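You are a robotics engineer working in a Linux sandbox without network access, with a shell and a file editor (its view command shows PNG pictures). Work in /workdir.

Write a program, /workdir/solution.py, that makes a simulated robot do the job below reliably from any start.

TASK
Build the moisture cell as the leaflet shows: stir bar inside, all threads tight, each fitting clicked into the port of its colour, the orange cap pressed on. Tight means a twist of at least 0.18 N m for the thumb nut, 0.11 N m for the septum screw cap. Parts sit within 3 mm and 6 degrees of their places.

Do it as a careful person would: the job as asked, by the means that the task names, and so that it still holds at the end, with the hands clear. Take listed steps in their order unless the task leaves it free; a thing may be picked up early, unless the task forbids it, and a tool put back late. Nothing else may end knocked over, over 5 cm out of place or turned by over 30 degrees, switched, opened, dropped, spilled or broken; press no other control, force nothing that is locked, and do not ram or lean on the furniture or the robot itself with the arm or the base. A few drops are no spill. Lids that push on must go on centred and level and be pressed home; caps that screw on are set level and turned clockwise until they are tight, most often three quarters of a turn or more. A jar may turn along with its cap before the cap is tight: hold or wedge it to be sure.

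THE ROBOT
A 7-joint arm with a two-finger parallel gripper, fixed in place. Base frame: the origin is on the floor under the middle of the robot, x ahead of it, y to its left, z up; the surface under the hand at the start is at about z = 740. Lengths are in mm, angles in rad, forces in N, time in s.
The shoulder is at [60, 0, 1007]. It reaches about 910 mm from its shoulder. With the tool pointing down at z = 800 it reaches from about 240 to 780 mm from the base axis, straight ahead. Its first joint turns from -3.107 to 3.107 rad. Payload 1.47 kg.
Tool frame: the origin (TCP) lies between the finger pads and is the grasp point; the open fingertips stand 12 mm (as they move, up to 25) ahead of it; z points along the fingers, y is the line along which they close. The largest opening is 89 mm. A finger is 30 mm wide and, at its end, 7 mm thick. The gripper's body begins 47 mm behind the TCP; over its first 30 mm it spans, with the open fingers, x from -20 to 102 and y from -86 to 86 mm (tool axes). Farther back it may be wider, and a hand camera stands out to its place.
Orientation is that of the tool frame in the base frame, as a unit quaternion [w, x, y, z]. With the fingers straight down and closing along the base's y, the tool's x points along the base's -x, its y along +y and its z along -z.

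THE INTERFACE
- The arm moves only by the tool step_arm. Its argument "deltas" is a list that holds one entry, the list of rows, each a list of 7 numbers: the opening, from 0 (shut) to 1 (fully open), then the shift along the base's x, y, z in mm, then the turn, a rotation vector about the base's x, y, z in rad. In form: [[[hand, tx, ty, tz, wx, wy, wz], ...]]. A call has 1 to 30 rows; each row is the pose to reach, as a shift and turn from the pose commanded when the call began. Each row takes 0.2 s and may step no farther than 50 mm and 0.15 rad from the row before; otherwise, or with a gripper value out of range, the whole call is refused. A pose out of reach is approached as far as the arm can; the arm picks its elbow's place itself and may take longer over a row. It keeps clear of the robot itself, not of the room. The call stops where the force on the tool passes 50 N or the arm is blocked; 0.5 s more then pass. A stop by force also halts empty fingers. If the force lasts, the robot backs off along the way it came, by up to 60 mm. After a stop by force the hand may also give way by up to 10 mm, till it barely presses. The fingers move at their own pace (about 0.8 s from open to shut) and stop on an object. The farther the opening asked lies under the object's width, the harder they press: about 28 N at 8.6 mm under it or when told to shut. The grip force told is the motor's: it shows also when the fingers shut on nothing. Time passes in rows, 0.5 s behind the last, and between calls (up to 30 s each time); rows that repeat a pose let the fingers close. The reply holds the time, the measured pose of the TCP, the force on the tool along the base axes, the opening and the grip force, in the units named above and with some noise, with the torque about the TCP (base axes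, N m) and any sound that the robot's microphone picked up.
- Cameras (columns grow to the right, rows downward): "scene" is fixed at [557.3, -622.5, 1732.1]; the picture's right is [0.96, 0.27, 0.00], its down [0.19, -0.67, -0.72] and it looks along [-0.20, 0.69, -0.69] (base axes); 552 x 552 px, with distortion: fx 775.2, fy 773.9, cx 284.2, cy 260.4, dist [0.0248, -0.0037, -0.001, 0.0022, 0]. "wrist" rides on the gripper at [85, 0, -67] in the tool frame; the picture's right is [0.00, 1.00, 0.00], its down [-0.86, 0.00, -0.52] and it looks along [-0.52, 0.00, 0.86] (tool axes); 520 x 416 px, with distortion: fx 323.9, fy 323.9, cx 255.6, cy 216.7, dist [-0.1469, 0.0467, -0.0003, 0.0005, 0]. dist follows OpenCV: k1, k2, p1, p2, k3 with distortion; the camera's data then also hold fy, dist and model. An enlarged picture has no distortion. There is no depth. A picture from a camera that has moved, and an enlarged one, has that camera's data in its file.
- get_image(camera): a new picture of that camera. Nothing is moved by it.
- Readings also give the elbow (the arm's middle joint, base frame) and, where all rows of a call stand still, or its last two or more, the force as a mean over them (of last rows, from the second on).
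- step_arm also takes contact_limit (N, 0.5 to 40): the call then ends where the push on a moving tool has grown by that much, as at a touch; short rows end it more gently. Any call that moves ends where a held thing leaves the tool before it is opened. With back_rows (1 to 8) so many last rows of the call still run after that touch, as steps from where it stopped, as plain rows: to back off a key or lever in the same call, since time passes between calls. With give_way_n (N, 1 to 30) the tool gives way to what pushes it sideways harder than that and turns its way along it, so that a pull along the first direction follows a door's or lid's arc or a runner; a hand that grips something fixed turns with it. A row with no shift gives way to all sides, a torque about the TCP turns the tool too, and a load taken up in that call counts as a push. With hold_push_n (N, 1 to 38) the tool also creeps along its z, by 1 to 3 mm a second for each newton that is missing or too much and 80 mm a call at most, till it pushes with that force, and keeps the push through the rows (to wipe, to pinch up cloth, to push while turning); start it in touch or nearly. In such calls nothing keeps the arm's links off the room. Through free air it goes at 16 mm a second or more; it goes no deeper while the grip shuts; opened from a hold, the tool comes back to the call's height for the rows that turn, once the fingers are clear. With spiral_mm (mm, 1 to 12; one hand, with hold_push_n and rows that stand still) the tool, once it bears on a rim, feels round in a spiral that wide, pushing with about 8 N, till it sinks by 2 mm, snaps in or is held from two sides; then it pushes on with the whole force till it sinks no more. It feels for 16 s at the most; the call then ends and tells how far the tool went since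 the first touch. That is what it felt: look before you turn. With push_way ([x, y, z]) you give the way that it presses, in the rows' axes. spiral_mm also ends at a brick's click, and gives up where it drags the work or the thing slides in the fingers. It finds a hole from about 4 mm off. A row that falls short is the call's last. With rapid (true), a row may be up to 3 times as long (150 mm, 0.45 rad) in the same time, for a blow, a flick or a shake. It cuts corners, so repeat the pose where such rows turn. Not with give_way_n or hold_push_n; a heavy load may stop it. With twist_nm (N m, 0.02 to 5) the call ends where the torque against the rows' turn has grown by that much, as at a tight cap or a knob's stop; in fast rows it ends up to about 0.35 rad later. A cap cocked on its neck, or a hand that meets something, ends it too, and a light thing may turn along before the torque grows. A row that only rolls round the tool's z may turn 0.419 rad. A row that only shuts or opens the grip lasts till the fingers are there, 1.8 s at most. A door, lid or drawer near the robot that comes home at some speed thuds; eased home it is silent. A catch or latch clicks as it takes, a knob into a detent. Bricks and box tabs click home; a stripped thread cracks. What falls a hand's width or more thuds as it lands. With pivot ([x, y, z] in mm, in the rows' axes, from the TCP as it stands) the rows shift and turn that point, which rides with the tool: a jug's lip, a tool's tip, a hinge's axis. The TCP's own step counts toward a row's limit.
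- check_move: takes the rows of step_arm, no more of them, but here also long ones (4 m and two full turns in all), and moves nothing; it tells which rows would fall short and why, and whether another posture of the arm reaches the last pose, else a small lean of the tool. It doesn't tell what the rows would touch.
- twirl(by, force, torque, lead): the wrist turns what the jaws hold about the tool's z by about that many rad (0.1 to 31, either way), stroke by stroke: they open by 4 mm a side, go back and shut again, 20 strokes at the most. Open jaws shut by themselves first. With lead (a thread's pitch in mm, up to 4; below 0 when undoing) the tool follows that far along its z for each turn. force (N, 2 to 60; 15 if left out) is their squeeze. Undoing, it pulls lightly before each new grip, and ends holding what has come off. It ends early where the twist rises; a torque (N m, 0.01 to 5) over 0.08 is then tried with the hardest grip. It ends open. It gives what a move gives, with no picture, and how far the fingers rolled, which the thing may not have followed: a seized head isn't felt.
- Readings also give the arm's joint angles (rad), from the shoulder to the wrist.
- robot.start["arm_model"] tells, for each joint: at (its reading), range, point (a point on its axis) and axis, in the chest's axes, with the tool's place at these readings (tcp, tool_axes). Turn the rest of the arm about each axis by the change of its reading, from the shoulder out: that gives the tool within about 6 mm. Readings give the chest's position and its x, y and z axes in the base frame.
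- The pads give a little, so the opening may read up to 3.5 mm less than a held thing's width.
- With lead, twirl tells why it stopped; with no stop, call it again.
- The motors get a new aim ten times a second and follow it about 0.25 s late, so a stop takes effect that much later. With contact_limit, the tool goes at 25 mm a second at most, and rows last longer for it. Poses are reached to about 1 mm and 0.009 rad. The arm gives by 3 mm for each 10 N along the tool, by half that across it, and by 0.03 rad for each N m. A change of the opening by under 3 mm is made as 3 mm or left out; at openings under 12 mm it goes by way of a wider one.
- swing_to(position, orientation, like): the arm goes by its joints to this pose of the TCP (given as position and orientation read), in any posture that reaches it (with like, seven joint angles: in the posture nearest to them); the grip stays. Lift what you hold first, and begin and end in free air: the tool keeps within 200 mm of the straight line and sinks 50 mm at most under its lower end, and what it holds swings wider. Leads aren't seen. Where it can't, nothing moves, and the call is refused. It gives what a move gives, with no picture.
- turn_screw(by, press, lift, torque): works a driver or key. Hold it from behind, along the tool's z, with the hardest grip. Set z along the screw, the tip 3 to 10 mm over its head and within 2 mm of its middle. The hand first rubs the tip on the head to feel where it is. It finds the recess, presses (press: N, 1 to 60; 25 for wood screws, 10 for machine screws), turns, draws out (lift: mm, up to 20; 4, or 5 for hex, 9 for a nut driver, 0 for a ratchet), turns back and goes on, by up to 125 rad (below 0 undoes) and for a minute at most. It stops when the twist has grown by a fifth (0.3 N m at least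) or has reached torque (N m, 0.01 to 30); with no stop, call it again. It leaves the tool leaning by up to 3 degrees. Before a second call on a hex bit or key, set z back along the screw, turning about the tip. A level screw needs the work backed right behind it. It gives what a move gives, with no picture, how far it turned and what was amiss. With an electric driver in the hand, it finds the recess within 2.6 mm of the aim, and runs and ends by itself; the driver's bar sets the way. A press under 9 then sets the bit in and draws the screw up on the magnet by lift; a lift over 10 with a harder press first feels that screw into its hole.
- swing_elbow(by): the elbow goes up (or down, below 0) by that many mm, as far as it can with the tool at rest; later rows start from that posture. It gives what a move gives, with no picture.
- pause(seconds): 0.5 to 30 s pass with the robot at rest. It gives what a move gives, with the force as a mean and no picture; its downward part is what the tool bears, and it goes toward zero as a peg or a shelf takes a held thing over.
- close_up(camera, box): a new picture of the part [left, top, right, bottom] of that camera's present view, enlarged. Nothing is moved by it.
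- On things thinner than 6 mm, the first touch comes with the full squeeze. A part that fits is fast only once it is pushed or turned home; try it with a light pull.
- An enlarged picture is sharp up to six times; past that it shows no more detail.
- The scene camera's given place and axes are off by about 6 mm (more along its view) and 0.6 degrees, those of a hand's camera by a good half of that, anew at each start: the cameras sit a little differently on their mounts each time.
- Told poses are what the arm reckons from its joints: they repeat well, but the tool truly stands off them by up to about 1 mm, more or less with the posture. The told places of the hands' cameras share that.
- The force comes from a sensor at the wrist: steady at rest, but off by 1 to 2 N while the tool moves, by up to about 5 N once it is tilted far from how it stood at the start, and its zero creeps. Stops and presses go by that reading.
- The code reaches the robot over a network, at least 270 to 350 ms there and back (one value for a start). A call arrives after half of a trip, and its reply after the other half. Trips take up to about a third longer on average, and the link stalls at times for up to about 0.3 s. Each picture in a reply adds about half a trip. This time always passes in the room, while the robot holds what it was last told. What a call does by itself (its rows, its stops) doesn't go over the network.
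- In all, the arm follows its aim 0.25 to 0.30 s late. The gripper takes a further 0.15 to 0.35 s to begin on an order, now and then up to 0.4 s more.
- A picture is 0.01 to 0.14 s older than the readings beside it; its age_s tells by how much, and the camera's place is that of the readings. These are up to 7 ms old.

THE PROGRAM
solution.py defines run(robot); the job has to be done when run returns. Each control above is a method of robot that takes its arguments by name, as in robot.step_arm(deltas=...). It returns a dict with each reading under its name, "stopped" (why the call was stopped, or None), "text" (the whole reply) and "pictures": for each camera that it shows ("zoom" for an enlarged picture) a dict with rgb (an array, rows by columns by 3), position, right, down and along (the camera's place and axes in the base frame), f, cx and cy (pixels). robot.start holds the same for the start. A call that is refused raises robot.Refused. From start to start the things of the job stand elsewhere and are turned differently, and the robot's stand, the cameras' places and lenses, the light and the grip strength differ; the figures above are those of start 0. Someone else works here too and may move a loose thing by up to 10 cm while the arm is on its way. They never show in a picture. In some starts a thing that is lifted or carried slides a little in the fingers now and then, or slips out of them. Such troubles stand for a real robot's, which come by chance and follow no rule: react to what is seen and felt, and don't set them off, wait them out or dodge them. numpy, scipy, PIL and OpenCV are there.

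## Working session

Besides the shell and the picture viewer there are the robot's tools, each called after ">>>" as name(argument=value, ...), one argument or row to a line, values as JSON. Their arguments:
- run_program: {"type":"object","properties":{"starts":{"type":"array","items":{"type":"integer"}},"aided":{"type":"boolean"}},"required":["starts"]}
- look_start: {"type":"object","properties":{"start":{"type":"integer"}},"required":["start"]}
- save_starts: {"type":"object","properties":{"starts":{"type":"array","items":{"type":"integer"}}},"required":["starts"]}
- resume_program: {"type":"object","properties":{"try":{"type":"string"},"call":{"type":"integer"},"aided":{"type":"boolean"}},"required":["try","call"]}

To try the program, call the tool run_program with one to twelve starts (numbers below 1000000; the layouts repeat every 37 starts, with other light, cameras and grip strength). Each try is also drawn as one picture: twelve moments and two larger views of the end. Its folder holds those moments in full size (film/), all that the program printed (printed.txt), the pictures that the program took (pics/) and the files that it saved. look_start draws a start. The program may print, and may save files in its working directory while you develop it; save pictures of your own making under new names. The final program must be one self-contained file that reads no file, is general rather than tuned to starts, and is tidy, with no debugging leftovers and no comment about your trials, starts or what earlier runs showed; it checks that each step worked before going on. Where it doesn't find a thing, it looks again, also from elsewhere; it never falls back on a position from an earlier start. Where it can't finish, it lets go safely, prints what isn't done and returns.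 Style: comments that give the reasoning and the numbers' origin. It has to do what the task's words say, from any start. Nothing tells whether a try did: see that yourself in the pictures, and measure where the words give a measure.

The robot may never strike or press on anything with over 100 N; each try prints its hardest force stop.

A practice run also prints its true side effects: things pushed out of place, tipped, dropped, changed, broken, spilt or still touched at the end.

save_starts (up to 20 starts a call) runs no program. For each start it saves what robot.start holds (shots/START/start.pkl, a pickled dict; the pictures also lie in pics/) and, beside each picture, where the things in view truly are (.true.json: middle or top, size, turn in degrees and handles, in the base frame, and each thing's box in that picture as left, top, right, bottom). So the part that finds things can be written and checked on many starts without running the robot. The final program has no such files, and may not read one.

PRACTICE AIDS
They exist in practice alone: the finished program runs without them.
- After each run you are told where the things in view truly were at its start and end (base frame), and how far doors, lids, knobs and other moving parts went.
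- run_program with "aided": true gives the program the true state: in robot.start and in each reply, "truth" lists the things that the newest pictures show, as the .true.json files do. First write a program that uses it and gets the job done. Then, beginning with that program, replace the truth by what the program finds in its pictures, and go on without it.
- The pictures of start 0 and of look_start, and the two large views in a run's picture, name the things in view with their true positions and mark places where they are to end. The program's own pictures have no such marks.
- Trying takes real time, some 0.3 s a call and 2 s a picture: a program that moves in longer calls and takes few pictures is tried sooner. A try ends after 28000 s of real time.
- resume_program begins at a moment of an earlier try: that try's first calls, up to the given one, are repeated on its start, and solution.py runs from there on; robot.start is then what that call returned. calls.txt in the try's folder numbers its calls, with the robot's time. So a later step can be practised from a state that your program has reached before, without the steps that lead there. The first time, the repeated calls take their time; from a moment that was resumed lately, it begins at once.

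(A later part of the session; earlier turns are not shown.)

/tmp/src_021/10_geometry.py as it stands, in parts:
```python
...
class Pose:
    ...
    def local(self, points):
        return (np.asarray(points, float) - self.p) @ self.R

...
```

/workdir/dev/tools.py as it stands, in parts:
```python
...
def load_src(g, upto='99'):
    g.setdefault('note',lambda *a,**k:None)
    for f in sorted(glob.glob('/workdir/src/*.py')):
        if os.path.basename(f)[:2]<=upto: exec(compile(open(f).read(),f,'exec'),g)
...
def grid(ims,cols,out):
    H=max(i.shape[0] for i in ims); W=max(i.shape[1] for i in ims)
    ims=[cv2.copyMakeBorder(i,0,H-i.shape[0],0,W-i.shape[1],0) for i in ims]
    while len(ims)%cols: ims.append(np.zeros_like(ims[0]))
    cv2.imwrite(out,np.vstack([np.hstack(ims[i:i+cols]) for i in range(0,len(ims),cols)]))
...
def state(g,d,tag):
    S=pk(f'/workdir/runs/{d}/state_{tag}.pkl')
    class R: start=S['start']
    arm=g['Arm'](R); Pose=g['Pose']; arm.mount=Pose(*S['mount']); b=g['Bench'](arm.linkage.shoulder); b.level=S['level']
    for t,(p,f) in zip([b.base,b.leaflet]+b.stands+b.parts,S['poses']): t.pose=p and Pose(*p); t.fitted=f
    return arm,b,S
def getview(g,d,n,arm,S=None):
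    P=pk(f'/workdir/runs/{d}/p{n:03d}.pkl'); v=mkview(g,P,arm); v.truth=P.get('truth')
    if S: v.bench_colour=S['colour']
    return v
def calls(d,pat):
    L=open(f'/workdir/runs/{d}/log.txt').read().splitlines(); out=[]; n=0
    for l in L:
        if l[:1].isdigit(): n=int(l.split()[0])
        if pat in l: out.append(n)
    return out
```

```bash
cd /workdir; grep -A8 -E '^#|Trace' runs/027_start16/log.txt | grep -vE '^[0-9]|^--' | awk '/# in hand/ && $NF<0.3 {next} {print}' | cut -c1-130
```

```text
# plan seal ring (np.float64(2.8), np.float64(3.839621346733364e-09), array([ 0.,  0., -1.]), array([ 0. , 40.7,  6.8]))
# inspect seal ring [0.66 0.25 0.  ] 0.85 0.67
# in hand [-0.33  0.33 -0.14] [0. 0. 0.] 0.8
# in hand [-0.13  0.32 -0.08] [-0.  0.  0.] 0.86
# sight glass cell [-0.19 -0.27 -0.02] 0.74
# touch 1.01 [ 0.1  -0.1  -0.1   0.02  0.02  0.01]
# pushed -0.49 [ 0.4   0.1   6.2   0.15 -0.08 -0.02] False
# STUCK
# peeled w 21.9 in tool [ 3.16 45.61 29.35] z 844.0 tilt 0 rel 225.1
# sight glass cell [-1.13 -0.06 -0.1 ] 0.52
# on cell seal ring [-0.06 -0.06 -0.16] [0.76 0.16 0.05 0.02 0.01]
# first w 21.9 in tool [18.25 45.63 68.19] z 844.0 tilt 0 rel 225.0
# glass [([443.0, 444.0, 811.0], 0)]
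# in hand [-0.32  0.8  -2.85] [-0.06 -0.02 -0.  ] 0.81
# bench w 26.1 in tool [-0.89 44.25 61.95] z 746.0 tilt 0 rel 224.2
# released w 21.6 in tool [ 0.37 47.26 67.12] z 746.0 tilt 0 rel 226.0
# released w 21.9 in tool [ 0.22 41.47 69.18] z 746.0 tilt 0 rel 224.3
# released w 21.9 in tool [ 0.62 41.09 69.03] z 746.0 tilt 0 rel 225.3
# released w 21.6 in tool [ 0.32 46.3  69.4 ] z 746.0 tilt 0 rel 224.2
# released w 21.9 in tool [ 1.22 41.54 68.96] z 746.0 tilt 0 rel 226.2
# released w 21.9 in tool [-4.52 65.38 69.33] z 746.0 tilt 0 rel 226.2
# released w 21.6 in tool [-0.03 46.91 68.56] z 746.0 tilt 0 rel 226.1
# released w 21.9 in tool [ 0.19 41.77 70.14] z 746.0 tilt 0 rel 223.9
# released w 21.9 in tool [-0.17 35.55 70.03] z 746.0 tilt 0 rel 225.9
# in hand [0.21 0.48 1.29] [ 0.04  0.   -0.  ] 0.88
# STUCK
# peeled w 21.6 in tool [-1.47 44.15 31.06] z 746.0 tilt 0 rel 222.3
# released w 21.6 in tool [-17.43  42.74  69.67] z 746.0 tilt 0 rel 222.4
# released w 21.9 in tool [-0.22 41.18 68.62] z 746.0 tilt 0 rel 225.9
# released w 21.9 in tool [-0.36 41.04 69.62] z 746.0 tilt 0 rel 223.0
# released w 21.9 in tool [ 0.23 42.92 69.52] z 746.0 tilt 0 rel 226.8
# released w 21.6 in tool [-0.02 45.54 70.44] z 746.0 tilt 0 rel 226.6
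# released w 21.9 in tool [-0.31 40.75 70.77] z 746.0 tilt 0 rel 224.3
# released w 21.9 in tool [ 1.17 41.34 68.3 ] z 746.0 tilt 0 rel 224.3
# released w 21.9 in tool [ 0.57 41.6  69.61] z 746.0 tilt 0 rel 223.8
# released w 21.9 in tool [-0.23 40.47 70.41] z 746.0 tilt 0 rel 223.3
# released w 21.9 in tool [-0.89 41.33 68.74] z 746.0 tilt 0 rel 223.0
# released w 21.6 in tool [ 0.44 46.49 68.4 ] z 746.0 tilt 0 rel 224.6
# in hand [0.1  0.87 0.5 ] [ 0.02  0.   -0.  ] 0.88
# STUCK
# peeled w 21.6 in tool [-1.66 45.67 31.21] z 746.0 tilt 0 rel 225.8
# released w 21.6 in tool [-16.42  44.58  69.57] z 746.0 tilt 0 rel 225.7
```

```bash
cd /workdir; for s in 18 19 37; do echo "=== $s"; grep -B12 -A3 'TROUBLE the fingers did not close' runs/021_start$s/log.txt | cut -c1-210; done
```

```text
=== 18
# plan drying tube None
# park drying tube
209 step_arm (2, array([0.39, 0.  , 0.  , 0.  , 0.  , 0.  , 0.  ]), {}) t 765.9 p [478.7, -149.7, 944.5] F [0.07, 0.68, -0.33] T [-0.11, -0.01, 0.01] w 36.0 0.1 19.3s
210 swing_to {} t 767.9 p [546.3, -233.4, 939.0] F [-0.3, 0.5, -0.4] T [-0.08, -0.05, 0.02] w 36.0 0.0 q [-0.389, 0.382, -0.113, 1.602, 0.131, 1.321, 1.103] dq 0.03 2.5s
211 swing_to {} t 769.6 p [571.6, -314.6, 897.7] F [-0.1, 0.6, -0.2] T [-0.1, -0.02, 0.01] w 36.0 0.0 q [-0.627, 0.817, -0.038, 1.033, 0.26, 1.609, 0.618] dq 0.04 2.5s
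212 swing_to {} t 771.0 p [571.0, -315.0, 828.1] F [-0.1, 0.7, -0.8] T [-0.07, 0.0, 0.03] w 36.0 0.2 q [-0.621, 0.869, -0.04, 1.143, 0.271, 1.456, 0.579] dq 0.04 2.2s
213 close_up None
# inspect drying tube [-0.12  0.66  0.  ] 0.8 0.72
214 step_arm (2, array([  0.39,  -2.8 ,  12.27, -27.55,  -0.  ,   0.  ,  -0.  ]), {}) t 773.0 p [568.2, -302.2, 801.2] F [-0.2, 0.6, -0.1] T [-0.09, -0.03, 0.01] w 36.0 0.1 2.2s
215 step_arm (7, array([  0.39,  -0.  ,  -0.  , -30.65,   0.  ,   0.  ,   0.  ]), {'contact_limit': 4.0}) t 775.3 p [568.6, -302.6, 770.0] F [-0.3, 0.7, -0.1] T [-0.1, -0.05, 0.01] w 36.0 0.1 2.9s
216 step_arm (2, array([0., 0., 0., 0., 0., 0., 0.]), {}) t 777.2 p [568.5, -302.6, 770.0] F [-0.21, 0.64, -0.22] T [-0.1, -0.04, 0.01] w 0.0 21.7 2.4s
217 step_arm (2, array([0.39, 0.  , 0.  , 0.  , 0.  , 0.  , 0.  ]), {}) t 779.1 p [568.5, -302.6, 770.0] F [-0.23, 0.64, -0.2] T [-0.07, -0.05, 0.0] w 34.8 0.1 2.4s
# TROUBLE the fingers did not close on the drying tube
# plan drying tube None
# park drying tube
218 step_arm (1, array([ 0.39,  0.  ,  0.  , 30.  ,  0.  ,  0.  ,  0.  ]), {}) t 796.3 p [567.7, -301.4, 799.8] F [-0.4, 1.0, -0.5] T [-0.11, -0.04, 0.01] w 34.8 0.0 20.0s
=== 19
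=== STATE 07 call 194
# DONE septum
# plan septum screw cap (np.float64(0.9333333333333333), np.float64(4.0499963938193656e-09), array([ 0.,  0., -1.]), array([0. , 0. , 5.8]))
195 step_arm (2, array([0.43, 0.  , 0.  , 0.  , 0.  , 0.  , 0.  ]), {}) t 624.8 p [477.5, 336.4, 948.5] F [-0.45, -0.03, 0.06] T [0.0, -0.09, 0.01] w 37.5 0.0 2.4s
196 swing_to {} t 626.9 p [140.1, 529.5, 900.6] F [-0.4, 0.5, -0.3] T [-0.07, -0.08, 0.0] w 37.5 0.0 q [1.386, 0.286, 0.038, 1.874, -0.014, 0.988, -0.438] dq 0.04 2.5s
197 swing_to {} t 628.2 p [140.0, 529.9, 830.7] F [-0.5, 0.0, -0.2] T [0.01, -0.08, 0.01] w 37.5 0.0 q [1.372, 0.389, 0.052, 1.944, -0.024, 0.813, -0.429] dq 0.05 1.7s
198 close_up None
# inspect septum screw cap [ 0.  -0.4  0. ] 0.79 0.65
199 step_arm (2, array([  0.43,  -0.48,  -0.76, -30.2 ,   0.  ,  -0.  ,   0.  ]), {}) t 630.1 p [139.3, 529.1, 800.0] F [-0.5, 0.1, 0.2] T [-0.02, -0.09, 0.0] w 37.5 0.1 2.5s
200 step_arm (6, array([  0.43,  -0.  ,  -0.  , -29.5 ,   0.  ,   0.  ,   0.  ]), {'contact_limit': 4.0}) t 632.2 p [139.1, 529.2, 770.9] F [-0.4, 0.2, -0.1] T [-0.04, -0.06, 0.01] w 37.5 0.1 2.5s
201 step_arm (2, array([0.16, 0.  , 0.  , 0.  , 0.  , 0.  , 0.  ]), {}) t 633.9 p [139.2, 529.3, 771.1] F [-0.24, 0.04, -0.1] T [-0.02, -0.05, 0.0] w 14.9 0.1 2.0s
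202 step_arm (2, array([0.43, 0.  , 0.  , 0.  , 0.  , 0.  , 0.  ]), {}) t 635.8 p [139.2, 529.3, 771.1] F [-0.28, 0.03, -0.06] T [0.0, -0.06, 0.0] w 37.5 0.1 2.5s
# TROUBLE the fingers did not close on the septum screw cap
203 step_arm (2, array([ 0.43,  0.  ,  0.  , 45.  ,  0.  ,  0.  ,  0.  ]), {}) t 637.1 p [139.1, 528.6, 815.0] F [-0.2, 0.1, 0.3] T [-0.02, -0.03, 0.0] w 37.5 0.0 1.6s
204 swing_to {} t 639.5 p [524.4, 339.7, 992.1] F [-0.1, 0.2, -0.1] T [-0.04, -0.02, 0.01] w 37.5 0.1 q [0.593, 0.471, 0.005, 1.319, 0.08, 1.478, 0.585] dq 0.01 2.9s
205 close_up None
=== 37
46 close_up None
# fallen glass cell 0.46 (array([270.78, 533.06, 774.4 ]), array([0., 0., 1.]))
# find stir bar 0.69
# plan glass cell (np.float64(0.5385185185185185), np.float64(1.6397907558841245e-10), array([ 0.,  0., -1.]), array([ 0. ,  0. , 44.8]))
47 step_arm (2, array([1., 0., 0., 0., 0., 0., 0.]), {}) t 114.8 p [229.9, 529.9, 928.1] F [0.07, 0.29, -0.23] T [-0.05, 0.01, 0.0] w 88.7 0.1 6.7s
48 swing_to {} t 119.0 p [271.1, 532.8, 871.9] F [0.0, -0.1, 0.1] T [0.02, 0.0, 0.0] w 88.7 0.0 q [1.201, 0.44, -0.009, 1.735, 0.007, 0.972, 0.817] dq 0.01 5.6s
49 close_up None
# inspect glass cell [-0.1  -0.13  0.  ] 0.57 0.43
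50 step_arm (1, array([  1.  ,  -0.41,   0.12, -29.77,   0.  ,  -0.  ,  -0.  ]), {}) t 120.7 p [270.5, 532.4, 841.7] F [0.0, 0.3, -0.3] T [-0.05, -0.01, 0.0] w 88.7 0.0 2.0s
51 step_arm (9, array([  1.  ,  -0.  ,  -0.  , -44.57,   0.  ,   0.  ,   0.  ]), {'contact_limit': 4.0}) t 123.3 p [270.4, 532.8, 797.5] F [-0.1, 0.0, 0.0] T [-0.01, -0.01, 0.0] w 88.7 0.0 2.9s
52 step_arm (2, array([0.83, 0.  , 0.  , 0.  , 0.  , 0.  , 0.  ]), {}) t 125.1 p [270.3, 532.9, 797.7] F [-0.03, 0.05, 0.12] T [-0.02, 0.0, 0.0] w 74.1 0.0 2.5s
53 step_arm (2, array([1., 0., 0., 0., 0., 0., 0.]), {}) t 126.9 p [270.3, 532.9, 797.7] F [-0.03, 0.05, 0.14] T [0.0, -0.01, -0.01] w 88.7 0.1 2.1s
# TROUBLE the fingers did not close on the glass cell
# plan glass cell (np.float64(0.5385185185185185), np.float64(1.6428609209491251e-10), array([ 0.,  0., -1.]), array([ 0. ,  0. , 44.8]))
54 step_arm (2, array([ 1.,  0.,  0., 45.,  0.,  0.,  0.]), {}) t 128.4 p [270.3, 532.6, 842.7] F [-0.1, 0.4, -0.5] T [-0.06, -0.01, -0.01] w 88.7 0.1 1.7s
55 step_arm (2, array([1., 0., 0., 0., 0., 0., 0.]), {}) t 129.6 p [270.4, 533.1, 842.9] F [-0.08, 0.38, -0.22] T [-0.06, -0.01, -0.01] w 88.7 0.0 1.7s
```

```bash
cd /workdir; echo "=== 37"; grep -B34 -A3 'TROUBLE the drying tube is not' runs/021_start37/log.txt | cut -c1-210; echo "=== 43"; grep -n -i 'passed\|50 N\|force stop' runs/021_start43/log.txt | cut -c1-400
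```

```text
=== 37
267 step_arm (2, array([  0.  ,  -0.38,  -0.58, -30.34,   0.  ,  -0.  ,   0.  ]), {}) t 832.3 p [410.6, 375.6, 937.4] F [0.1, -0.3, -0.2] T [-0.08, 0.04, 0.04] w 20.8 28.0 2.6s
268 close_up None
# in hand [0.97 0.61 5.28] [0.   0.09 0.  ] 0.24
# sight lid [-0.8   1.98  0.04] 0.69
269 step_arm (1, array([  0.  ,  -0.88,   2.9 , -11.54,  -0.01,   0.  ,   0.  ]), {}) t 834.4 p [409.2, 378.8, 926.2] F [-0.4, -0.2, 0.1] T [-0.09, 0.03, -0.02] w 20.8 27.7 4.2s
270 step_arm (1, array([ 0.  ,  0.3 ,  0.03, -0.13,  0.  ,  0.  ,  0.  ]), {}) t 835.4 p [409.1, 378.8, 926.2] F [-0.3, -0.1, 0.0] T [-0.08, 0.04, 0.0] w 20.8 28.3 3.8s
271 step_arm (1, array([ 0.  ,  0.26, -0.01, -0.1 ,  0.  ,  0.  ,  0.  ]), {}) t 836.4 p [410.3, 378.8, 926.3] F [-0.4, -0.1, -0.1] T [-0.08, 0.04, -0.01] w 20.8 27.6 3.4s
272 step_arm (9, array([  0.  ,  -0.  ,  -0.  , -21.39,   0.  ,   0.  ,   0.  ]), {'contact_limit': 4.0}) t 839.0 p [410.3, 379.0, 905.1] F [-0.6, -0.3, 0.5] T [-0.07, 0.06, 0.0] w 20.8 28.0 10.1s
# touch -1.78 [-0.2  -0.2   0.6   0.01  0.02  0.01]
273 step_arm (1, array([ 0.  , -0.31, -0.81, -3.42, -0.01,  0.  , -0.  ]), {}) t 840.0 p [410.6, 378.7, 902.9] F [1.7, 1.9, 2.2] T [-0.06, 0.05, -0.09] w 20.8 27.8 4.8s
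# pushed -1.48 [ 2.1   2.    2.3   0.02  0.01 -0.08] False
274 step_arm (1, array([ 0.  ,  1.  ,  0.73,  1.64,  0.  , -0.  , -0.  ]), {}) t 841.1 p [410.6, 378.8, 902.6] F [0.1, 0.4, 0.3] T [-0.07, 0.02, -0.07] w 20.8 28.2 4.4s
275 step_arm (2, array([0.35, 0.  , 0.  , 0.  , 0.  , 0.  , 0.  ]), {}) t 842.7 p [410.3, 380.1, 902.5] F [0.39, 2.29, -0.31] T [-0.05, 0.0, -0.09] w 30.4 0.0 heard: thud 7.2s
276 step_arm (5, array([ 0.35,  0.  ,  0.  , 12.  ,  0.  ,  0.  ,  0.  ]), {}) t 844.5 p [410.6, 379.0, 915.1] F [-0.4, -0.5, -0.2] T [-0.04, 0.07, -0.05] w 30.7 0.0 4.4s
277 step_arm (2, array([ 0.35,  0.  ,  0.  , 45.  ,  0.  ,  0.  ,  0.  ]), {}) t 845.7 p [410.3, 378.9, 959.8] F [-0.7, -0.4, 0.0] T [-0.08, 0.04, -0.09] w 30.7 0.1 1.5s
278 step_arm (2, array([0., 0., 0., 0., 0., 0., 0.]), {}) t 847.5 p [410.5, 379.0, 959.9] F [-0.68, -0.41, -0.15] T [-0.06, 0.06, -0.08] w 0.0 23.0 2.0s
279 swing_to {} t 850.4 p [394.2, 393.2, 1112.2] F [0.0, -0.1, 0.0] T [0.02, 0.01, 0.0] w 0.0 22.4 q [0.867, 0.15, -0.002, 1.442, 0.002, 1.548, -1.491] dq 0.00 3.9s
280 swing_to {} t 851.9 p [394.3, 393.7, 972.1] F [0.2, 0.2, -0.3] T [-0.01, 0.04, 0.0] w 0.0 22.8 q [0.848, 0.154, 0.019, 1.84, -0.002, 1.15, -1.489] dq 0.02 2.2s
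281 step_arm (1, array([  0.  ,  -0.73,  -0.05, -15.42,  -0.  ,  -0.  ,   0.  ]), {}) t 852.9 p [393.2, 394.0, 956.9] F [0.4, -0.4, -0.6] T [0.07, 0.05, 0.01] w 0.0 23.3 1.3s
282 step_arm (8, array([  0.,  -0.,  -0., -19.,   0.,   0.,   0.]), {'contact_limit': 4.0}) t 855.3 p [393.2, 394.1, 937.6] F [-0.2, -0.1, -0.2] T [0.03, -0.03, 0.01] w 0.0 22.6 3.3s
# pushed -0.08 [-0.6   0.3   0.4  -0.04 -0.08  0.  ] False
283 step_arm (1, array([ 0.  , -0.36,  0.37,  0.32, -0.  , -0.  ,  0.  ]), {}) t 856.3 p [392.7, 394.1, 937.7] F [0.0, -0.1, -0.2] T [0.02, 0.02, 0.0] w 0.0 22.3 1.4s
284 step_arm (1, array([ 0.,  0.,  0., 30.,  0.,  0.,  0.]), {}) t 857.4 p [392.4, 393.5, 967.9] F [0.2, -0.1, -1.2] T [0.03, 0.03, 0.01] w 0.0 22.9 1.3s
285 close_up None
# sight lid [0.19 0.58 0.11] 0.72
# on cell drying tube [ 0.   0.  12.6] [0.04 0.03 0.04 0.04 0.05]
286 swing_to {} t 861.8 p [439.0, 393.4, 989.3] F [0.0, 0.0, -0.4] T [-0.01, 0.03, 0.01] w 0.0 23.0 q [0.754, 0.34, 0.007, 1.522, 0.101, 1.391, 0.737] dq 0.01 5.3s
287 close_up None
# sight lid [-1.04  0.29  0.1 ] 0.69
# on cell drying tube [0.   0.02 3.04] [0.05 0.06 0.05 0.03 0.03]
288 swing_to {} t 864.6 p [416.6, 432.9, 989.5] F [-0.2, -0.2, -0.2] T [0.04, -0.01, -0.01] w 0.0 22.8 q [0.874, 0.438, 0.024, 1.372, -0.035, 1.484, -0.143] dq 0.02 3.5s
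289 close_up None
# sight lid [-0.24  0.21  0.2 ] 0.7
# on cell drying tube [ 0.01 -0.    6.35] [0.07 0.09 0.09 0.06 0.06]
# TROUBLE the drying tube is not at its place
290 close_up None
# sight lid [-0.31  0.01  0.18] 0.66
# on cell drying tube [ 0.01 -0.01  6.07] [0.07 0.08 0.09 0.05 0.05]
=== 43
747:529 step_arm (2, array([ 0.  , -0.87, -1.06, -5.29, -0.  ,  0.  , -0.  ]), {}) t 1318.8 p [440.0, 416.7, 926.8] F [0.1, -0.1, 1.5] T [-0.02, 0.02, -0.02] w 0.0 22.7 heard: snap stops so far: 1, the hardest at 50 N stopped in row 2: the force on the tool passed its limit at 50 N (the readings are from after the stop); the commanded pose is now the measured one 12.8s
749:530 step_arm (1, array([ 0.  ,  0.39,  0.04,  1.33,  0.  , -0.  , -0.  ]), {}) t 1319.9 p [440.8, 417.2, 927.6] F [0.1, 0.2, -0.3] T [-0.05, 0.04, -0.02] w 0.0 22.7 stops so far: 1, the hardest at 50 N 7.0s
750:531 step_arm (2, array([ 0.,  0.,  0., 45.,  0.,  0.,  0.]), {}) t 1321.2 p [440.8, 416.9, 972.3] F [0.4, 0.0, -0.4] T [-0.02, 0.09, -0.03] w 0.0 22.6 stops so far: 1, the hardest at 50 N 2.5s
758:533 step_arm (2, array([0.34, 0.  , 0.  , 0.  , 0.  , 0.  , 0.  ]), {}) t 1326.4 p [441.0, 417.0, 972.4] F [0.18, 0.1, -0.11] T [-0.02, 0.05, -0.03] w 30.0 0.1 stops so far: 1, the hardest at 50 N 8.4s
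759:534 step_arm (1, array([ 0.34,  0.  ,  0.  , 15.  ,  0.  ,  0.  ,  0.  ]), {}) t 1327.6 p [441.0, 417.4, 987.9] F [0.1, 0.0, -0.2] T [-0.03, 0.05, -0.02] w 30.0 0.2 stops so far: 1, the hardest at 50 N 3.1s
760:535 swing_to {} t 1329.2 p [659.7, 269.7, 914.8] F [0.3, 0.0, 0.0] T [-0.05, 0.06, -0.02] w 30.0 0.0 q [0.44, 0.628, -0.005, 1.333, -0.04, 1.094, 0.45] dq 0.01 stops so far: 1, the hardest at 50 N 2.5s
763:537 swing_to {} t 1331.2 p [647.0, 265.8, 913.6] F [0.3, 0.2, 0.0] T [-0.05, 0.07, -0.02] w 30.0 0.1 q [0.415, 0.658, 0.014, 1.269, -0.007, 1.218, 0.157] dq 0.01 stops so far: 1, the hardest at 50 N 2.7s
764:538 step_arm (1, array([  0.34,   0.03,  -0.1 , -29.96,  -0.  ,  -0.  ,  -0.  ]), {}) t 1332.3 p [646.7, 265.6, 883.6] F [0.2, -0.1, -0.6] T [0.01, 0.06, -0.02] w 30.0 0.1 stops so far: 1, the hardest at 50 N 1.9s
765:539 step_arm (6, array([  0.34,  -0.  ,  -0.  , -29.96,   0.  ,   0.  ,   0.  ]), {'contact_limit': 4.0}) t 1334.4 p [647.0, 265.9, 853.5] F [0.0, 0.1, -0.1] T [-0.04, 0.03, -0.01] w 30.0 0.1 stops so far: 1, the hardest at 50 N 3.8s
766:540 step_arm (2, array([0., 0., 0., 0., 0., 0., 0.]), {}) t 1336.1 p [647.1, 265.5, 853.7] F [0.13, 0.07, -0.15] T [-0.05, 0.04, -0.01] w 15.6 27.7 stops so far: 1, the hardest at 50 N 3.3s
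769:542 step_arm (3, array([ 0.,  0.,  0., 90.,  0.,  0.,  0.]), {}) t 1339.2 p [647.4, 265.7, 943.3] F [0.0, 0.2, -0.4] T [-0.05, 0.03, -0.02] w 15.6 28.1 stops so far: 1, the hardest at 50 N 7.4s
770:543 swing_to {} t 1340.9 p [415.7, 440.6, 1083.8] F [-0.1, 0.2, -0.1] T [-0.05, 0.01, -0.01] w 15.6 28.0 q [0.88, 0.333, 0.019, 1.278, -0.012, 1.532, 0.112] dq 0.02 stops so far: 1, the hardest at 50 N 4.7s
771:544 swing_to {} t 1343.0 p [416.2, 440.3, 1015.4] F [0.1, 0.0, -0.3] T [-0.03, 0.03, -0.01] w 15.6 27.9 q [0.873, 0.312, 0.026, 1.501, -0.017, 1.332, 0.115] dq 0.03 stops so far: 1, the hardest at 50 N 5.1s
772:545 step_arm (2, array([  0. ,   0.3,   0.3, -30.7,  -0. ,   0. ,   0. ]), {}) t 1344.3 p [417.4, 441.2, 985.2] F [0.3, 0.3, -0.2] T [-0.07, 0.06, -0.01] w 15.6 27.9 stops so far: 1, the hardest at 50 N 3.1s
776:547 step_arm (1, array([  0.  ,  -0.38,   0.69, -12.67,  -0.  ,   0.  ,   0.  ]), {}) t 1346.4 p [415.6, 441.6, 971.9] F [0.2, 0.2, -0.3] T [-0.05, 0.05, -0.01] w 15.6 28.0 stops so far: 1, the hardest at 50 N 4.3s
777:548 step_arm (1, array([0.  , 1.25, 0.19, 0.63, 0.  , 0.  , 0.  ]), {}) t 1347.4 p [418.1, 441.4, 973.0] F [0.0, 0.0, 0.1] T [-0.02, 0.02, -0.01] w 15.6 28.4 stops so far: 1, the hardest at 50 N 3.9s
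778:549 step_arm (1, array([ 0.  , -0.42,  0.13, -0.16,  0.  ,  0.  ,  0.  ]), {}) t 1348.5 p [417.5, 442.7, 972.3] F [0.1, 0.1, -0.3] T [-0.04, 0.03, -0.01] w 15.6 27.8 stops so far: 1, the hardest at 50 N 3.8s
779:550 step_arm (1, array([ 0.  , -0.16, -0.23,  0.06,  0.  ,  0.  ,  0.  ]), {}) t 1349.6 p [416.4, 442.1, 972.7] F [0.2, 0.1, -0.2] T [-0.04, 0.05, -0.02] w 15.6 27.8 stops so far: 1, the hardest at 50 N 2.7s
780:551 step_arm (8, array([  0.,  -0.,  -0., -36.,   0.,   0.,   0.]), {'contact_limit': 4.0}) t 1352.1 p [417.0, 441.8, 935.8] F [0.2, 0.0, -0.3] T [-0.02, 0.06, -0.01] w 15.6 27.8 stops so far: 1, the hardest at 50 N 6.7s
781:552 step_arm (1, array([ 0.  ,  0.02,  0.09,  0.73, -0.  ,  0.  ,  0.  ]), {}) t 1353.1 p [417.1, 441.9, 937.2] F [0.1, 0.0, -0.3] T [-0.03, 0.04, -0.02] w 15.6 28.1 stops so far: 1, the hardest at 50 N 2.6s
782:553 step_arm (1, array([ 0.  ,  0.21,  0.09, -0.34,  0.  ,  0.  ,  0.  ]), {}) t 1354.2 p [417.2, 442.0, 937.3] F [0.2, 0.1, -0.3] T [-0.04, 0.05, -0.02] w 15.6 27.7 stops so far: 1, the hardest at 50 N 3.5s
783:554 step_arm (1, array([ 0.  ,  0.11,  0.03, -0.26,  0.  ,  0.  ,  0.  ]), {}) t 1355.3 p [417.1, 441.9, 935.9] F [0.1, 0.0, -0.3] T [-0.03, 0.04, -0.01] w 15.6 27.3 stops so far: 1, the hardest at 50 N 3.1s
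784:555 step_arm (9, array([  0.  ,  -0.  ,  -0.  , -20.37,   0.  ,   0.  ,   0.  ]), {'contact_limit': 4.0}) t 1358.1 p [417.4, 442.0, 919.3] F [0.3, 0.0, 0.5] T [-0.05, 0.07, -0.01] w 15.6 27.8 stops so far: 1, the hardest at 50 N stopped in row 9: the force on the tool changed by as much as was asked; the commanded pose now lies on the row's line, as far along as the tool got 11.5s
786:556 step_arm (2, array([ 0.  , -0.82, -1.25, -5.38, -0.01,  0.01, -0.  ]), {}) t 1359.4 p [417.5, 442.1, 919.1] F [-0.4, 0.2, 6.7] T [-0.02, 0.1, -0.01] w 15.6 28.1 stops so far: 1, the hardest at 50 N 8.1s
787:557 step_arm (2, array([ 0.  , -1.38, -0.91, -5.45, -0.01,  0.01,  0.  ]), {}) t 1360.6 p [417.7, 442.1, 919.0] F [-0.1, -0.9, 14.2] T [-0.1, 0.07, -0.01] w 15.6 27.8 stops so far: 1, the hardest at 50 N 9.3s
788:558 step_arm (2, array([ 0.  , -0.85, -1.7 , -5.65, -0.01,  0.01, -0.  ]), {}) t 1361.9 p [417.4, 441.5, 918.1] F [-0.3, -1.1, 19.2] T [-0.06, 0.08, -0.02] w 15.6 28.1 heard: snap stops so far: 1, the hardest at 50 N 7.7s
790:559 step_arm (5, array([ 0.  ,  3.1 ,  3.27, 17.14,  0.02, -0.01, -0.  ]), {}) t 1363.8 p [417.5, 441.4, 918.1] F [1.1, 1.3, -3.6] T [0.0, 0.01, -0.01] w 15.6 27.6 stops so far: 1, the hardest at 50 N 12.3s
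791:560 step_arm (2, array([0.25, 0.  , 0.  , 0.  , 0.  , 0.  , 0.  ]), {}) t 1366.8 p [417.5, 441.5, 918.4] F [-0.03, 0.46, 0.18] T [-0.05, 0.03, 0.0] w 22.4 0.0 stops so far: 1, the hardest at 50 N 18.0s
792:561 step_arm (5, array([ 0.25,  0.  ,  0.  , 12.  ,  0.  ,  0.  ,  0.  ]), {}) t 1368.7 p [417.8, 441.2, 931.2] F [0.1, 0.1, -0.3] T [-0.04, 0.06, -0.02] w 22.8 0.0 stops so far: 1, the hardest at 50 N 6.6s
793:562 step_arm (2, array([ 0.25,  0.  ,  0.  , 45.  ,  0.  ,  0.  ,  0.  ]), {}) t 1369.9 p [417.8, 440.7, 976.0] F [0.2, 0.1, -0.4] T [-0.04, 0.06, -0.02] w 22.8 0.1 stops so far: 1, the hardest at 50 N 2.5s
800:564 step_arm (1, array([ 0.25,  0.  ,  0.  , 15.  ,  0.  ,  0.  ,  0.  ]), {}) t 1371.8 p [417.6, 440.6, 991.7] F [0.1, -0.1, -0.1] T [0.0, 0.04, -0.02] w 22.8 0.0 stops so far: 1, the hardest at 50 N 2.8s
801:565 step_arm (2, array([1., 0., 0., 0., 0., 0., 0.]), {}) t 1374.0 p [417.7, 441.0, 991.3] F [0.08, -0.02, -0.18] T [-0.04, 0.05, -0.02] w 88.9 0.1 stops so far: 1, the hardest at 50 N 3.9s
```

```bash
cd /workdir/dev; grep -B22 '^268 ' ../runs/021_start37/log.txt | cut -c1-200; python - <<'EOF'
from tools import *
load_src(globals())
d='021_start37'
ns=[n for n in calls(d,'# in hand') if 250<n<270]; print(ns)
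grid([cv2.imread(f'/workdir/runs/{d}/o{n:03d}.png') for n in ns],2,'/workdir/v/a.png')
arm,b,S=state(globals(),d,'08')
for n in ns:
    v=getview(globals(),d,n,arm,S)
    print([(t['name'],v.tool.local(t['centre']),t['tilt']) for t in v.truth if t['name']=='drying tube'], v.tool.axis)
EOF
```

```text
# sight lid [-0.21  0.46  0.22] 0.83
# on cell septum screw cap [ 0.01 -0.02  0.81] [0.54 0.54 0.09 0.05 0.05]
truth [('septum screw cap', array([  0.06,   0.27, 141.1 ]), 0)]
=== STATE 08 call 253
# DONE septum screw cap
# plan drying tube (np.float64(3.1876165323917847), np.float64(6.307441759912431e-10), array([ 1.,  0., -0.]), array([ 1.,  0., 56.]))
254 step_arm (2, array([0.39, 0.  , 0.  , 0.  , 0.  , 0.  , 0.  ]), {}) t 809.3 p [373.0, 375.1, 942.7] F [0.11, -0.35, -0.56] T [0.07, 0.03, 0.01] w 36.0 0.1 3.0s
255 swing_to {} t 812.0 p [477.9, -17.7, 888.0] F [0.0, -0.2, -0.2] T [0.03, 0.02, 0.01] w 36.0 0.1 q [0.145, -0.066, -0.185, 2.358, -0.019, 0.846, 2.354] dq 0.17 3.2s
256 swing_to {} t 813.4 p [478.2, -17.7, 817.7] F [0.2, 0.0, -0.4] T [0.01, 0.04, 0.01] w 36.0 0.0 q [-0.014, 0.086, -0.028, 2.423, -0.003, 0.632, 2.339] dq 0.02 1.6s
257 close_up None
# inspect drying tube [-1.45  0.31  0.  ] 0.56 0.59
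258 step_arm (1, array([  0.39,  -2.42,   1.56, -29.82,   0.  ,   0.  ,  -0.04]), {}) t 815.8 p [476.5, -16.3, 788.5] F [0.2, -0.1, -0.8] T [0.04, 0.03, 0.0] w 36.0 0.1 2.5s
259 step_arm (1, array([ 0.39, -0.35, -0.  , -0.31,  0.  ,  0.  ,  0.  ]), {}) t 816.9 p [476.5, -16.3, 788.4] F [0.2, -0.1, -0.7] T [0.03, 0.03, 0.0] w 36.0 0.2 1.2s
260 step_arm (4, array([  0.39,  -0.  ,  -0.  , -15.52,   0.  ,   0.  ,   0.  ]), {'contact_limit': 4.0}) t 818.5 p [475.6, -16.4, 773.0] F [0.1, 0.1, -0.2] T [-0.01, 0.03, 0.01] w 36.0 0.1 2.0s
261 step_arm (2, array([0., 0., 0., 0., 0., 0., 0.]), {}) t 820.1 p [475.4, -16.4, 773.0] F [0.06, 0.1, -0.19] T [0.01, 0.03, 0.02] w 20.8 27.9 2.6s
262 close_up None
# in hand [ 0.41  0.17 -1.66] [-0.   -0.02  0.  ] 0.65
263 step_arm (1, array([ 0.,  0.,  0., 30.,  0.,  0.,  0.]), {}) t 822.0 p [475.7, -16.2, 802.7] F [-0.5, -0.3, -0.3] T [0.05, -0.06, 0.0] w 20.8 27.4 3.2s
264 swing_to {} t 826.0 p [448.4, 183.4, 847.1] F [-0.1, -0.2, 0.1] T [-0.04, -0.01, 0.01] w 20.8 27.9 q [0.12, 0.321, 0.023, 2.07, 0.635, 1.253, 0.045] dq 0.03 8.4s
265 swing_to {} t 829.9 p [410.9, 376.3, 1038.1] F [-0.2, -0.7, 0.1] T [-0.09, 0.03, -0.04] w 21.1 27.2 q [0.297, 0.517, 0.031, 1.712, 1.267, 1.915, -2.274] dq 0.02 9.6s
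266 swing_to {} t 831.1 p [410.9, 377.1, 968.2] F [-0.5, 0.0, -0.1] T [-0.08, 0.03, -0.01] w 20.8 28.2 q [0.297, 0.639, 0.038, 1.712, 1.225, 1.868, -2.395] dq 0.03 2.7s
267 step_arm (2, array([  0.  ,  -0.38,  -0.58, -30.34,   0.  ,  -0.  ,   0.  ]), {}) t 832.3 p [410.6, 375.6, 937.4] F [0.1, -0.3, -0.2] T [-0.08, 0.04, 0.04] w 20.8 28.0 2.6s
268 close_up None
[262, 268]
[('drying tube', array([-23.32,  -0.27,  22.07]), 90)] [ 0.  0. -1.]
[('drying tube', array([-16.4 ,   0.14,  33.94]), 54)] [-0.7   0.71  0.  ]
```

View /workdir/v/a.png

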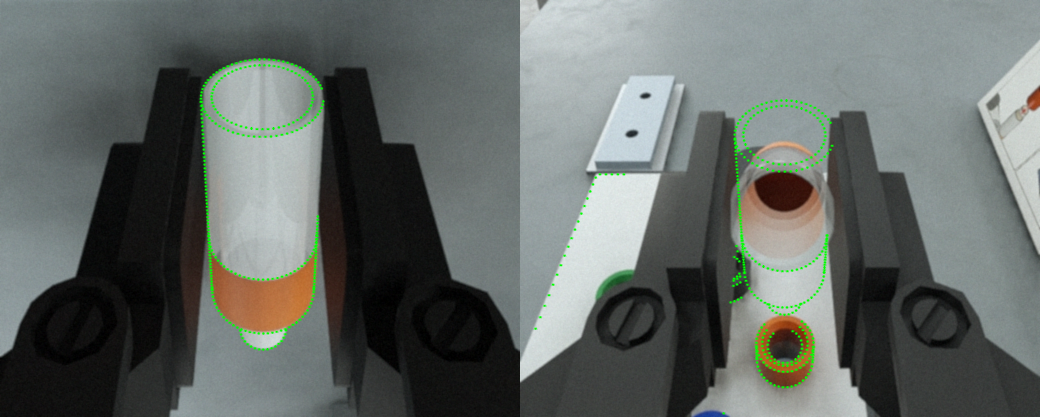

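```bash
cd /workdir; grep -B62 -A2 'TROUBLE the port stopper does' runs/021_start40/log.txt | cut -c1-190; grep -h '^# plan' runs/021_*/log.txt | grep -v None | sed -E 's/np.float64//g; s/\(\(([0-9.]{3})[0-9]*\), \([^)]*\),/\1/' | cut -c1-110 | sort | uniq -c | sort -k4,5 -s | awk '{$1=$1};1' | grep -E 'tube|stopper|sieve|bar|electrode|tip'
```

```text
390 swing_to {} t 1058.4 p [458.5, 187.9, 828.6] F [0.0, -0.6, -0.1] T [0.09, 0.01, -0.01] w 29.7 0.0 q [0.365, 0.192, 0.01, 2.22, 0.209, 0.857, -2.335] dq 0.03 5.6s
391 close_up None
# inspect port stopper [0.12 0.94 0.  ] 0.8 0.75
392 step_arm (1, array([  0.34,  -4.67,   3.9 , -29.02,   0.  ,  -0.  ,  -0.01]), {}) t 1060.2 p [453.3, 192.4, 799.5] F [0.1, -0.6, -0.1] T [0.09, 0.03, -0.01] w 29.7 0.1 1.9s
393 step_arm (1, array([ 0.34,  0.25, -0.28,  0.04,  0.  ,  0.  ,  0.  ]), {}) t 1061.3 p [454.6, 191.9, 799.9] F [0.2, -0.5, -0.2] T [0.07, 0.02, -0.01] w 29.7 0.1 1.7s
394 step_arm (7, array([  0.34,  -0.  ,  -0.  , -30.32,   0.  ,   0.  ,   0.  ]), {'contact_limit': 4.0}) t 1063.5 p [454.5, 191.9, 769.8] F [0.3, -0.3, -0.1] T [0.04, 0.03, 0.0] w 29.7 0.1 
395 step_arm (1, array([ 0.34, -0.36, -0.06,  0.  ,  0.  ,  0.  ,  0.  ]), {}) t 1064.6 p [454.4, 191.9, 770.0] F [0.3, -0.4, -0.2] T [0.05, 0.03, -0.01] w 29.7 0.0 2.1s
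396 step_arm (2, array([0., 0., 0., 0., 0., 0., 0.]), {}) t 1066.5 p [454.4, 191.9, 769.9] F [0.29, -0.31, -0.19] T [0.05, 0.04, 0.0] w 16.1 27.8 4.0s
397 close_up None
# in hand [ 0.94 -0.03 -2.39] [ 0.    0.03 -0.  ] 0.67
398 step_arm (2, array([ 0.,  0.,  0., 60.,  0.,  0.,  0.]), {}) t 1068.7 p [454.2, 191.8, 830.4] F [0.2, -0.4, -0.3] T [0.06, 0.03, -0.02] w 16.1 28.2 4.7s
399 swing_to {} t 1074.5 p [474.7, 359.3, 1034.5] F [-0.1, -0.3, -0.4] T [0.03, -0.01, -0.01] w 16.1 28.2 q [0.311, 0.056, 0.031, 2.231, 1.644, 1.183, 0.874] dq 0.03 12.6s
400 swing_to {} t 1075.7 p [475.4, 358.9, 964.0] F [0.1, -0.3, -0.6] T [0.06, 0.0, 0.01] w 16.1 28.1 q [0.302, 0.202, 0.035, 2.248, 1.7, 1.201, 0.7] dq 0.04 3.1s
401 step_arm (2, array([  0.  ,  -0.33,   0.23, -44.69,   0.  ,  -0.  ,  -0.  ]), {}) t 1077.0 p [475.0, 358.9, 919.2] F [0.1, -0.2, -0.5] T [0.05, 0.01, 0.01] w 16.1 27.2 3.1s
402 close_up None
# in hand [-1.64 -0.16  1.83] [-0.   -0.03  0.  ] 0.71
# sight lid [ 1.02 -1.69 -0.05] 0.71
403 step_arm (1, array([  0.  ,   0.93,  -2.52, -12.45,  -0.03,   0.  ,  -0.  ]), {}) t 1079.0 p [475.9, 356.4, 906.6] F [0.2, -0.2, -0.7] T [0.07, 0.01, 0.02] w 16.1 27.5 9.9s
404 step_arm (9, array([  0.  ,  -0.  ,  -0.  , -20.86,   0.  ,   0.  ,   0.  ]), {'contact_limit': 4.0}) t 1080.5 p [475.8, 356.9, 904.8] F [0.0, -0.4, 0.0] T [0.06, -0.01, -0.01] w 16.1 27
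# touch 17.06 [-0.2  -0.2   0.7  -0.01 -0.02 -0.03]
405 step_arm (2, array([0., 0., 0., 0., 0., 0., 0.]), {'hold_push_n': 8, 'spiral_mm': 3, 'push_way': [0, 0, -1]}) t 1087.0 p [474.7, 362.5, 898.7] F [-0.01, -0.64, 6.66] T [0.06, -0.01, -0.0
406 step_arm (2, array([ 0.  ,  1.31,  0.52,  4.91,  0.  , -0.01, -0.  ]), {}) t 1088.2 p [475.8, 363.6, 902.9] F [0.2, -0.2, -0.4] T [0.05, 0.0, 0.03] w 16.1 28.4 5.9s
# spiral 15.81 [ 0.    0.    0.3  -0.02 -0.01  0.01] False
407 step_arm (8, array([  0.  ,  -0.  ,  -0.  , -17.81,   0.  ,   0.  ,   0.  ]), {'contact_limit': 4.0}) t 1089.6 p [475.9, 363.3, 902.1] F [0.1, -0.3, -0.5] T [0.05, 0.01, 0.02] w 16.1 27.
# touch 15.04 [-0.1  -0.1   0.2  -0.02  0.    0.  ]
408 step_arm (1, array([0.  , 0.  , 0.  , 3.96, 0.  , 0.  , 0.  ]), {'contact_limit': 6}) t 1090.7 p [477.0, 363.5, 906.3] F [0.0, -0.4, -0.4] T [0.04, 0.0, 0.01] w 16.1 28.3 4.5s
409 step_arm (2, array([ 0.,  0.,  0., 60.,  0.,  0.,  0.]), {}) t 1092.1 p [476.1, 363.4, 966.3] F [0.1, -0.3, -0.5] T [0.07, 0.0, 0.01] w 16.1 27.9 4.9s
410 swing_to {} t 1093.3 p [474.6, 358.0, 964.0] F [0.0, -0.3, -0.4] T [0.05, 0.0, 0.0] w 16.1 27.8 q [0.293, 0.188, 0.052, 2.248, 1.679, 1.171, 0.716] dq 0.06 2.9s
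411 step_arm (2, array([  0.  ,   0.31,   0.06, -45.25,   0.  ,   0.  ,  -0.  ]), {}) t 1094.6 p [475.6, 358.0, 919.0] F [0.4, -0.6, -0.1] T [0.01, 0.01, 0.06] w 16.1 28.1 4.3s
412 close_up None
# in hand [-0.68  0.11 -1.57] [ 0.    0.08 -0.  ] 0.76
# sight lid [ 1.24 -8.15  0.14] 0.16
413 step_arm (2, array([  0.  ,  -0.56,  -1.36, -15.17,   0.08,   0.  ,   0.  ]), {}) t 1097.0 p [474.5, 356.2, 903.0] F [0.1, -0.3, -0.5] T [0.05, 0.0, 0.02] w 16.1 27.8 11.7s
414 step_arm (1, array([0.  , 0.24, 0.24, 0.43, 0.  , 0.  , 0.  ]), {}) t 1098.0 p [474.4, 356.3, 903.3] F [0.1, -0.4, -0.5] T [0.07, 0.0, 0.01] w 16.1 27.6 6.0s
415 step_arm (1, array([0.  , 0.21, 0.15, 0.2 , 0.  , 0.  , 0.  ]), {}) t 1099.1 p [474.4, 356.3, 903.2] F [-0.1, -0.2, -0.5] T [0.05, 0.0, -0.02] w 16.1 28.5 4.8s
416 step_arm (1, array([0.  , 0.16, 0.11, 0.18, 0.  , 0.  , 0.  ]), {}) t 1100.2 p [474.8, 357.5, 904.5] F [0.0, -0.2, -0.5] T [0.05, 0.0, 0.01] w 16.1 28.0 4.5s
417 step_arm (9, array([  0.  ,  -0.  ,  -0.  , -21.59,   0.  ,   0.  ,   0.  ]), {'contact_limit': 4.0}) t 1101.7 p [475.0, 357.0, 902.7] F [0.1, -0.3, 0.2] T [0.06, 0.0, -0.01] w 16.1 27.9
# touch 17.79 [ 0.1  -0.1   0.7   0.01  0.   -0.02]
418 step_arm (2, array([0., 0., 0., 0., 0., 0., 0.]), {'hold_push_n': 8, 'spiral_mm': 3, 'push_way': [0, 0, -1]}) t 1105.0 p [475.4, 359.6, 896.9] F [-0.09, 0.59, 5.42] T [0.11, 0.0, 0.01] w
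419 step_arm (2, array([ 0.  ,  0.63,  1.34,  4.05,  0.01, -0.01,  0.  ]), {}) t 1106.3 p [475.8, 360.7, 899.8] F [-0.4, -1.4, -0.2] T [0.03, 0.02, 0.03] w 16.1 27.8 5.9s
# spiral 16.17 [-0.4  -1.2   0.3  -0.02  0.02  0.02] False
420 step_arm (8, array([  0.  ,  -0.  ,  -0.  , -18.17,   0.  ,   0.  ,   0.  ]), {'contact_limit': 4.0}) t 1107.6 p [475.9, 360.5, 899.6] F [-0.2, -0.8, -0.5] T [0.05, 0.01, 0.01] w 16.1 27
# touch 15.92 [-0.2  -0.6   0.    0.    0.01  0.  ]
421 step_arm (1, array([0.  , 0.  , 0.  , 3.08, 0.  , 0.  , 0.  ]), {'contact_limit': 6}) t 1108.8 p [475.8, 360.9, 903.0] F [-0.1, -0.2, -0.6] T [0.07, 0.0, 0.0] w 16.1 28.6 5.4s
422 step_arm (3, array([ 0.,  0.,  0., 90.,  0.,  0.,  0.]), {}) t 1110.3 p [475.8, 360.9, 992.8] F [-0.3, 0.0, -0.4] T [0.03, 0.0, -0.04] w 16.1 27.9 5.8s
423 swing_to {} t 1111.5 p [475.0, 356.4, 960.8] F [-0.1, -0.2, -0.4] T [0.05, 0.0, -0.01] w 16.1 27.8 q [0.288, 0.234, 0.028, 2.255, 1.735, 1.267, 0.648] dq 0.03 2.4s
424 step_arm (2, array([  0.  ,   0.04,   0.24, -44.97,  -0.  ,  -0.  ,  -0.  ]), {}) t 1112.7 p [475.0, 356.6, 915.6] F [0.1, -0.2, -0.6] T [0.07, 0.0, 0.02] w 16.1 28.1 4.1s
425 close_up None
# in hand [-0.08 -0.1  -0.16] [ 0.    0.01 -0.  ] 0.71
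# sight lid [0.73 0.69 0.03] 0.9
426 step_arm (1, array([  0.  ,   0.68,   0.65, -11.87,   0.01,  -0.  ,   0.  ]), {}) t 1114.6 p [476.1, 357.7, 903.9] F [-0.1, -0.1, -0.3] T [0.02, 0.0, -0.02] w 16.1 27.5 8.3s
427 step_arm (1, array([ 0.  , -0.25, -0.26, -0.11,  0.  ,  0.  ,  0.  ]), {}) t 1115.7 p [475.8, 357.8, 904.1] F [-0.2, -0.2, -0.5] T [0.05, 0.0, -0.03] w 16.1 28.0 7.2s
428 step_arm (1, array([ 0.  , -0.06, -0.21, -0.14,  0.  ,  0.  ,  0.  ]), {}) t 1116.8 p [475.9, 356.4, 903.0] F [-0.2, -0.2, -0.3] T [0.04, 0.0, -0.02] w 16.1 28.1 6.0s
429 step_arm (1, array([ 0.  , -0.07,  0.19,  0.17,  0.  ,  0.  ,  0.  ]), {}) t 1117.9 p [474.8, 356.8, 904.0] F [-0.1, -0.2, -0.4] T [0.05, 0.0, -0.01] w 16.1 28.1 5.6s
430 step_arm (9, array([  0.  ,  -0.  ,  -0.  , -21.32,   0.  ,   0.  ,   0.  ]), {'contact_limit': 4.0}) t 1119.3 p [475.6, 356.9, 902.5] F [0.0, -0.3, 0.6] T [0.02, -0.01, -0.02] w 16.1 27
# touch 17.82 [ 0.1  -0.1   1.   -0.03 -0.01 -0.01]
431 step_arm (2, array([0., 0., 0., 0., 0., 0., 0.]), {'hold_push_n': 8, 'spiral_mm': 3, 'push_way': [0, 0, -1]}) t 1123.4 p [475.6, 359.9, 897.2] F [-0.95, -0.52, 6.2] T [0.09, 0.02, -0.01]
432 step_arm (2, array([ 0.  ,  0.57,  0.83,  4.19,  0.01, -0.  ,  0.  ]), {}) t 1124.7 p [476.6, 361.1, 900.3] F [-0.4, -0.4, -0.3] T [0.05, 0.01, -0.01] w 16.1 27.8 6.1s
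# spiral 16.55 [-0.3  -0.2   0.1   0.    0.01  0.  ] False
433 step_arm (8, array([  0.  ,  -0.  ,  -0.  , -18.55,   0.  ,   0.  ,   0.  ]), {'contact_limit': 4.0}) t 1126.0 p [476.4, 360.6, 900.0] F [-0.1, -0.2, -0.4] T [0.04, 0.01, -0.01] w 16.1 2
# touch 16.27 [ 0.    0.    0.   -0.01  0.01  0.  ]
434 step_arm (1, array([0.  , 0.  , 0.  , 2.73, 0.  , 0.  , 0.  ]), {'contact_limit': 6}) t 1127.1 p [476.3, 360.9, 902.1] F [-0.1, -0.4, -0.4] T [0.05, 0.0, -0.01] w 16.1 27.6 5.0s
# TROUBLE the port stopper does not go in
435 step_arm (2, array([0., 0., 0., 0., 0., 0., 0.]), {}) t 1128.4 p [476.4, 360.6, 902.9] F [-0.04, -0.4, -0.51] T [0.07, 0.0, 0.0] w 16.1 28.0 5.5s
436 step_arm (3, array([ 0.,  0.,  0., 90.,  0.,  0.,  0.]), {}) t 1129.9 p [475.6, 361.2, 992.4] F [0.1, -0.1, -0.5] T [0.06, 0.0, 0.01] w 16.1 28.1 5.1s
7 # plan dosing tip 1.0 array([ 0., 0., -1.]), array([-8., 0., 57.]))
3 # plan dosing tip 2.2 array([-0.38, 0. , -0.92]), array([-2., 0., 72.]))
1 # plan dosing tip 2.4 array([-0.2 , 0. , -0.98]), array([ 8., 0., 62.]))
10 # plan drain tube 1.7 array([ 0., 0., -1.]), array([ 0., 0., 77.]))
1 # plan drain tube 3.1 array([-0.38, 0. , -0.92]), array([ 8., 0., 59.]))
3 # plan drying tube 3.0 array([-0.92, 0. , -0.38]), array([-3., 0., 52.]))
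2 # plan drying tube 3.0 array([-0.98, 0. , -0.2 ]), array([-3., 0., 51.]))
3 # plan drying tube 3.1 array([ 1., 0., -0.]), array([ 1., 0., 56.]))
1 # plan drying tube 3.2 array([ 0.98, 0. , -0.2 ]), array([ 2., 0., 55.]))
1 # plan drying tube 3.2 array([-0.83, 0. , -0.56]), array([-1., 0., 29.]))
1 # plan drying tube 3.2 array([-0.83, 0. , -0.56]), array([-1., 0., 51.]))
4 # plan drying tube 3.2 array([-0.98, 0. , -0.2 ]), array([-2., 0., 55.]))
10 # plan electrode 1.0 array([ 0., 0., -1.]), array([-8., 0., 57.]))
1 # plan electrode 2.2 array([-0.38, 0. , -0.92]), array([-2., 0., 72.]))
3 # plan port stopper 3.0 array([ 1., 0., -0.]), array([ 1., 0., 36.]))
5 # plan port stopper 3.0 array([-0.98, 0. , -0.2 ]), array([-3., 0., 31.]))
1 # plan port stopper 3.0 array([-1., 0., -0.]), array([-2., 0., 36.]))
3 # plan port stopper 3.0 array([-1., 0., -0.]), array([-6., 0., 32.]))
1 # plan port stopper 3.0 array([-1., 0., -0.]), array([-6., 0., 36.]))
1 # plan port stopper 3.4 array([ 0.92, 0. , -0.38]), array([ 1., 0., 31.]))
9 # plan sieve cartridge 1.7 array([ 0., 0., -1.]), array([ 0. , 0. , 48.5]))
1 # plan sieve cartridge 3.2 array([-0.2 , 0. , -0.98]), array([-3. , 0. , 50.5]))
1 # plan sieve cartridge 5.1 array([ 1., 0., -0.]), array([ 1. , 0. , 62.5]))
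14 # plan stir bar 0.7 array([-1., 0., -0.]), array([-2., 0., 12.]))
```

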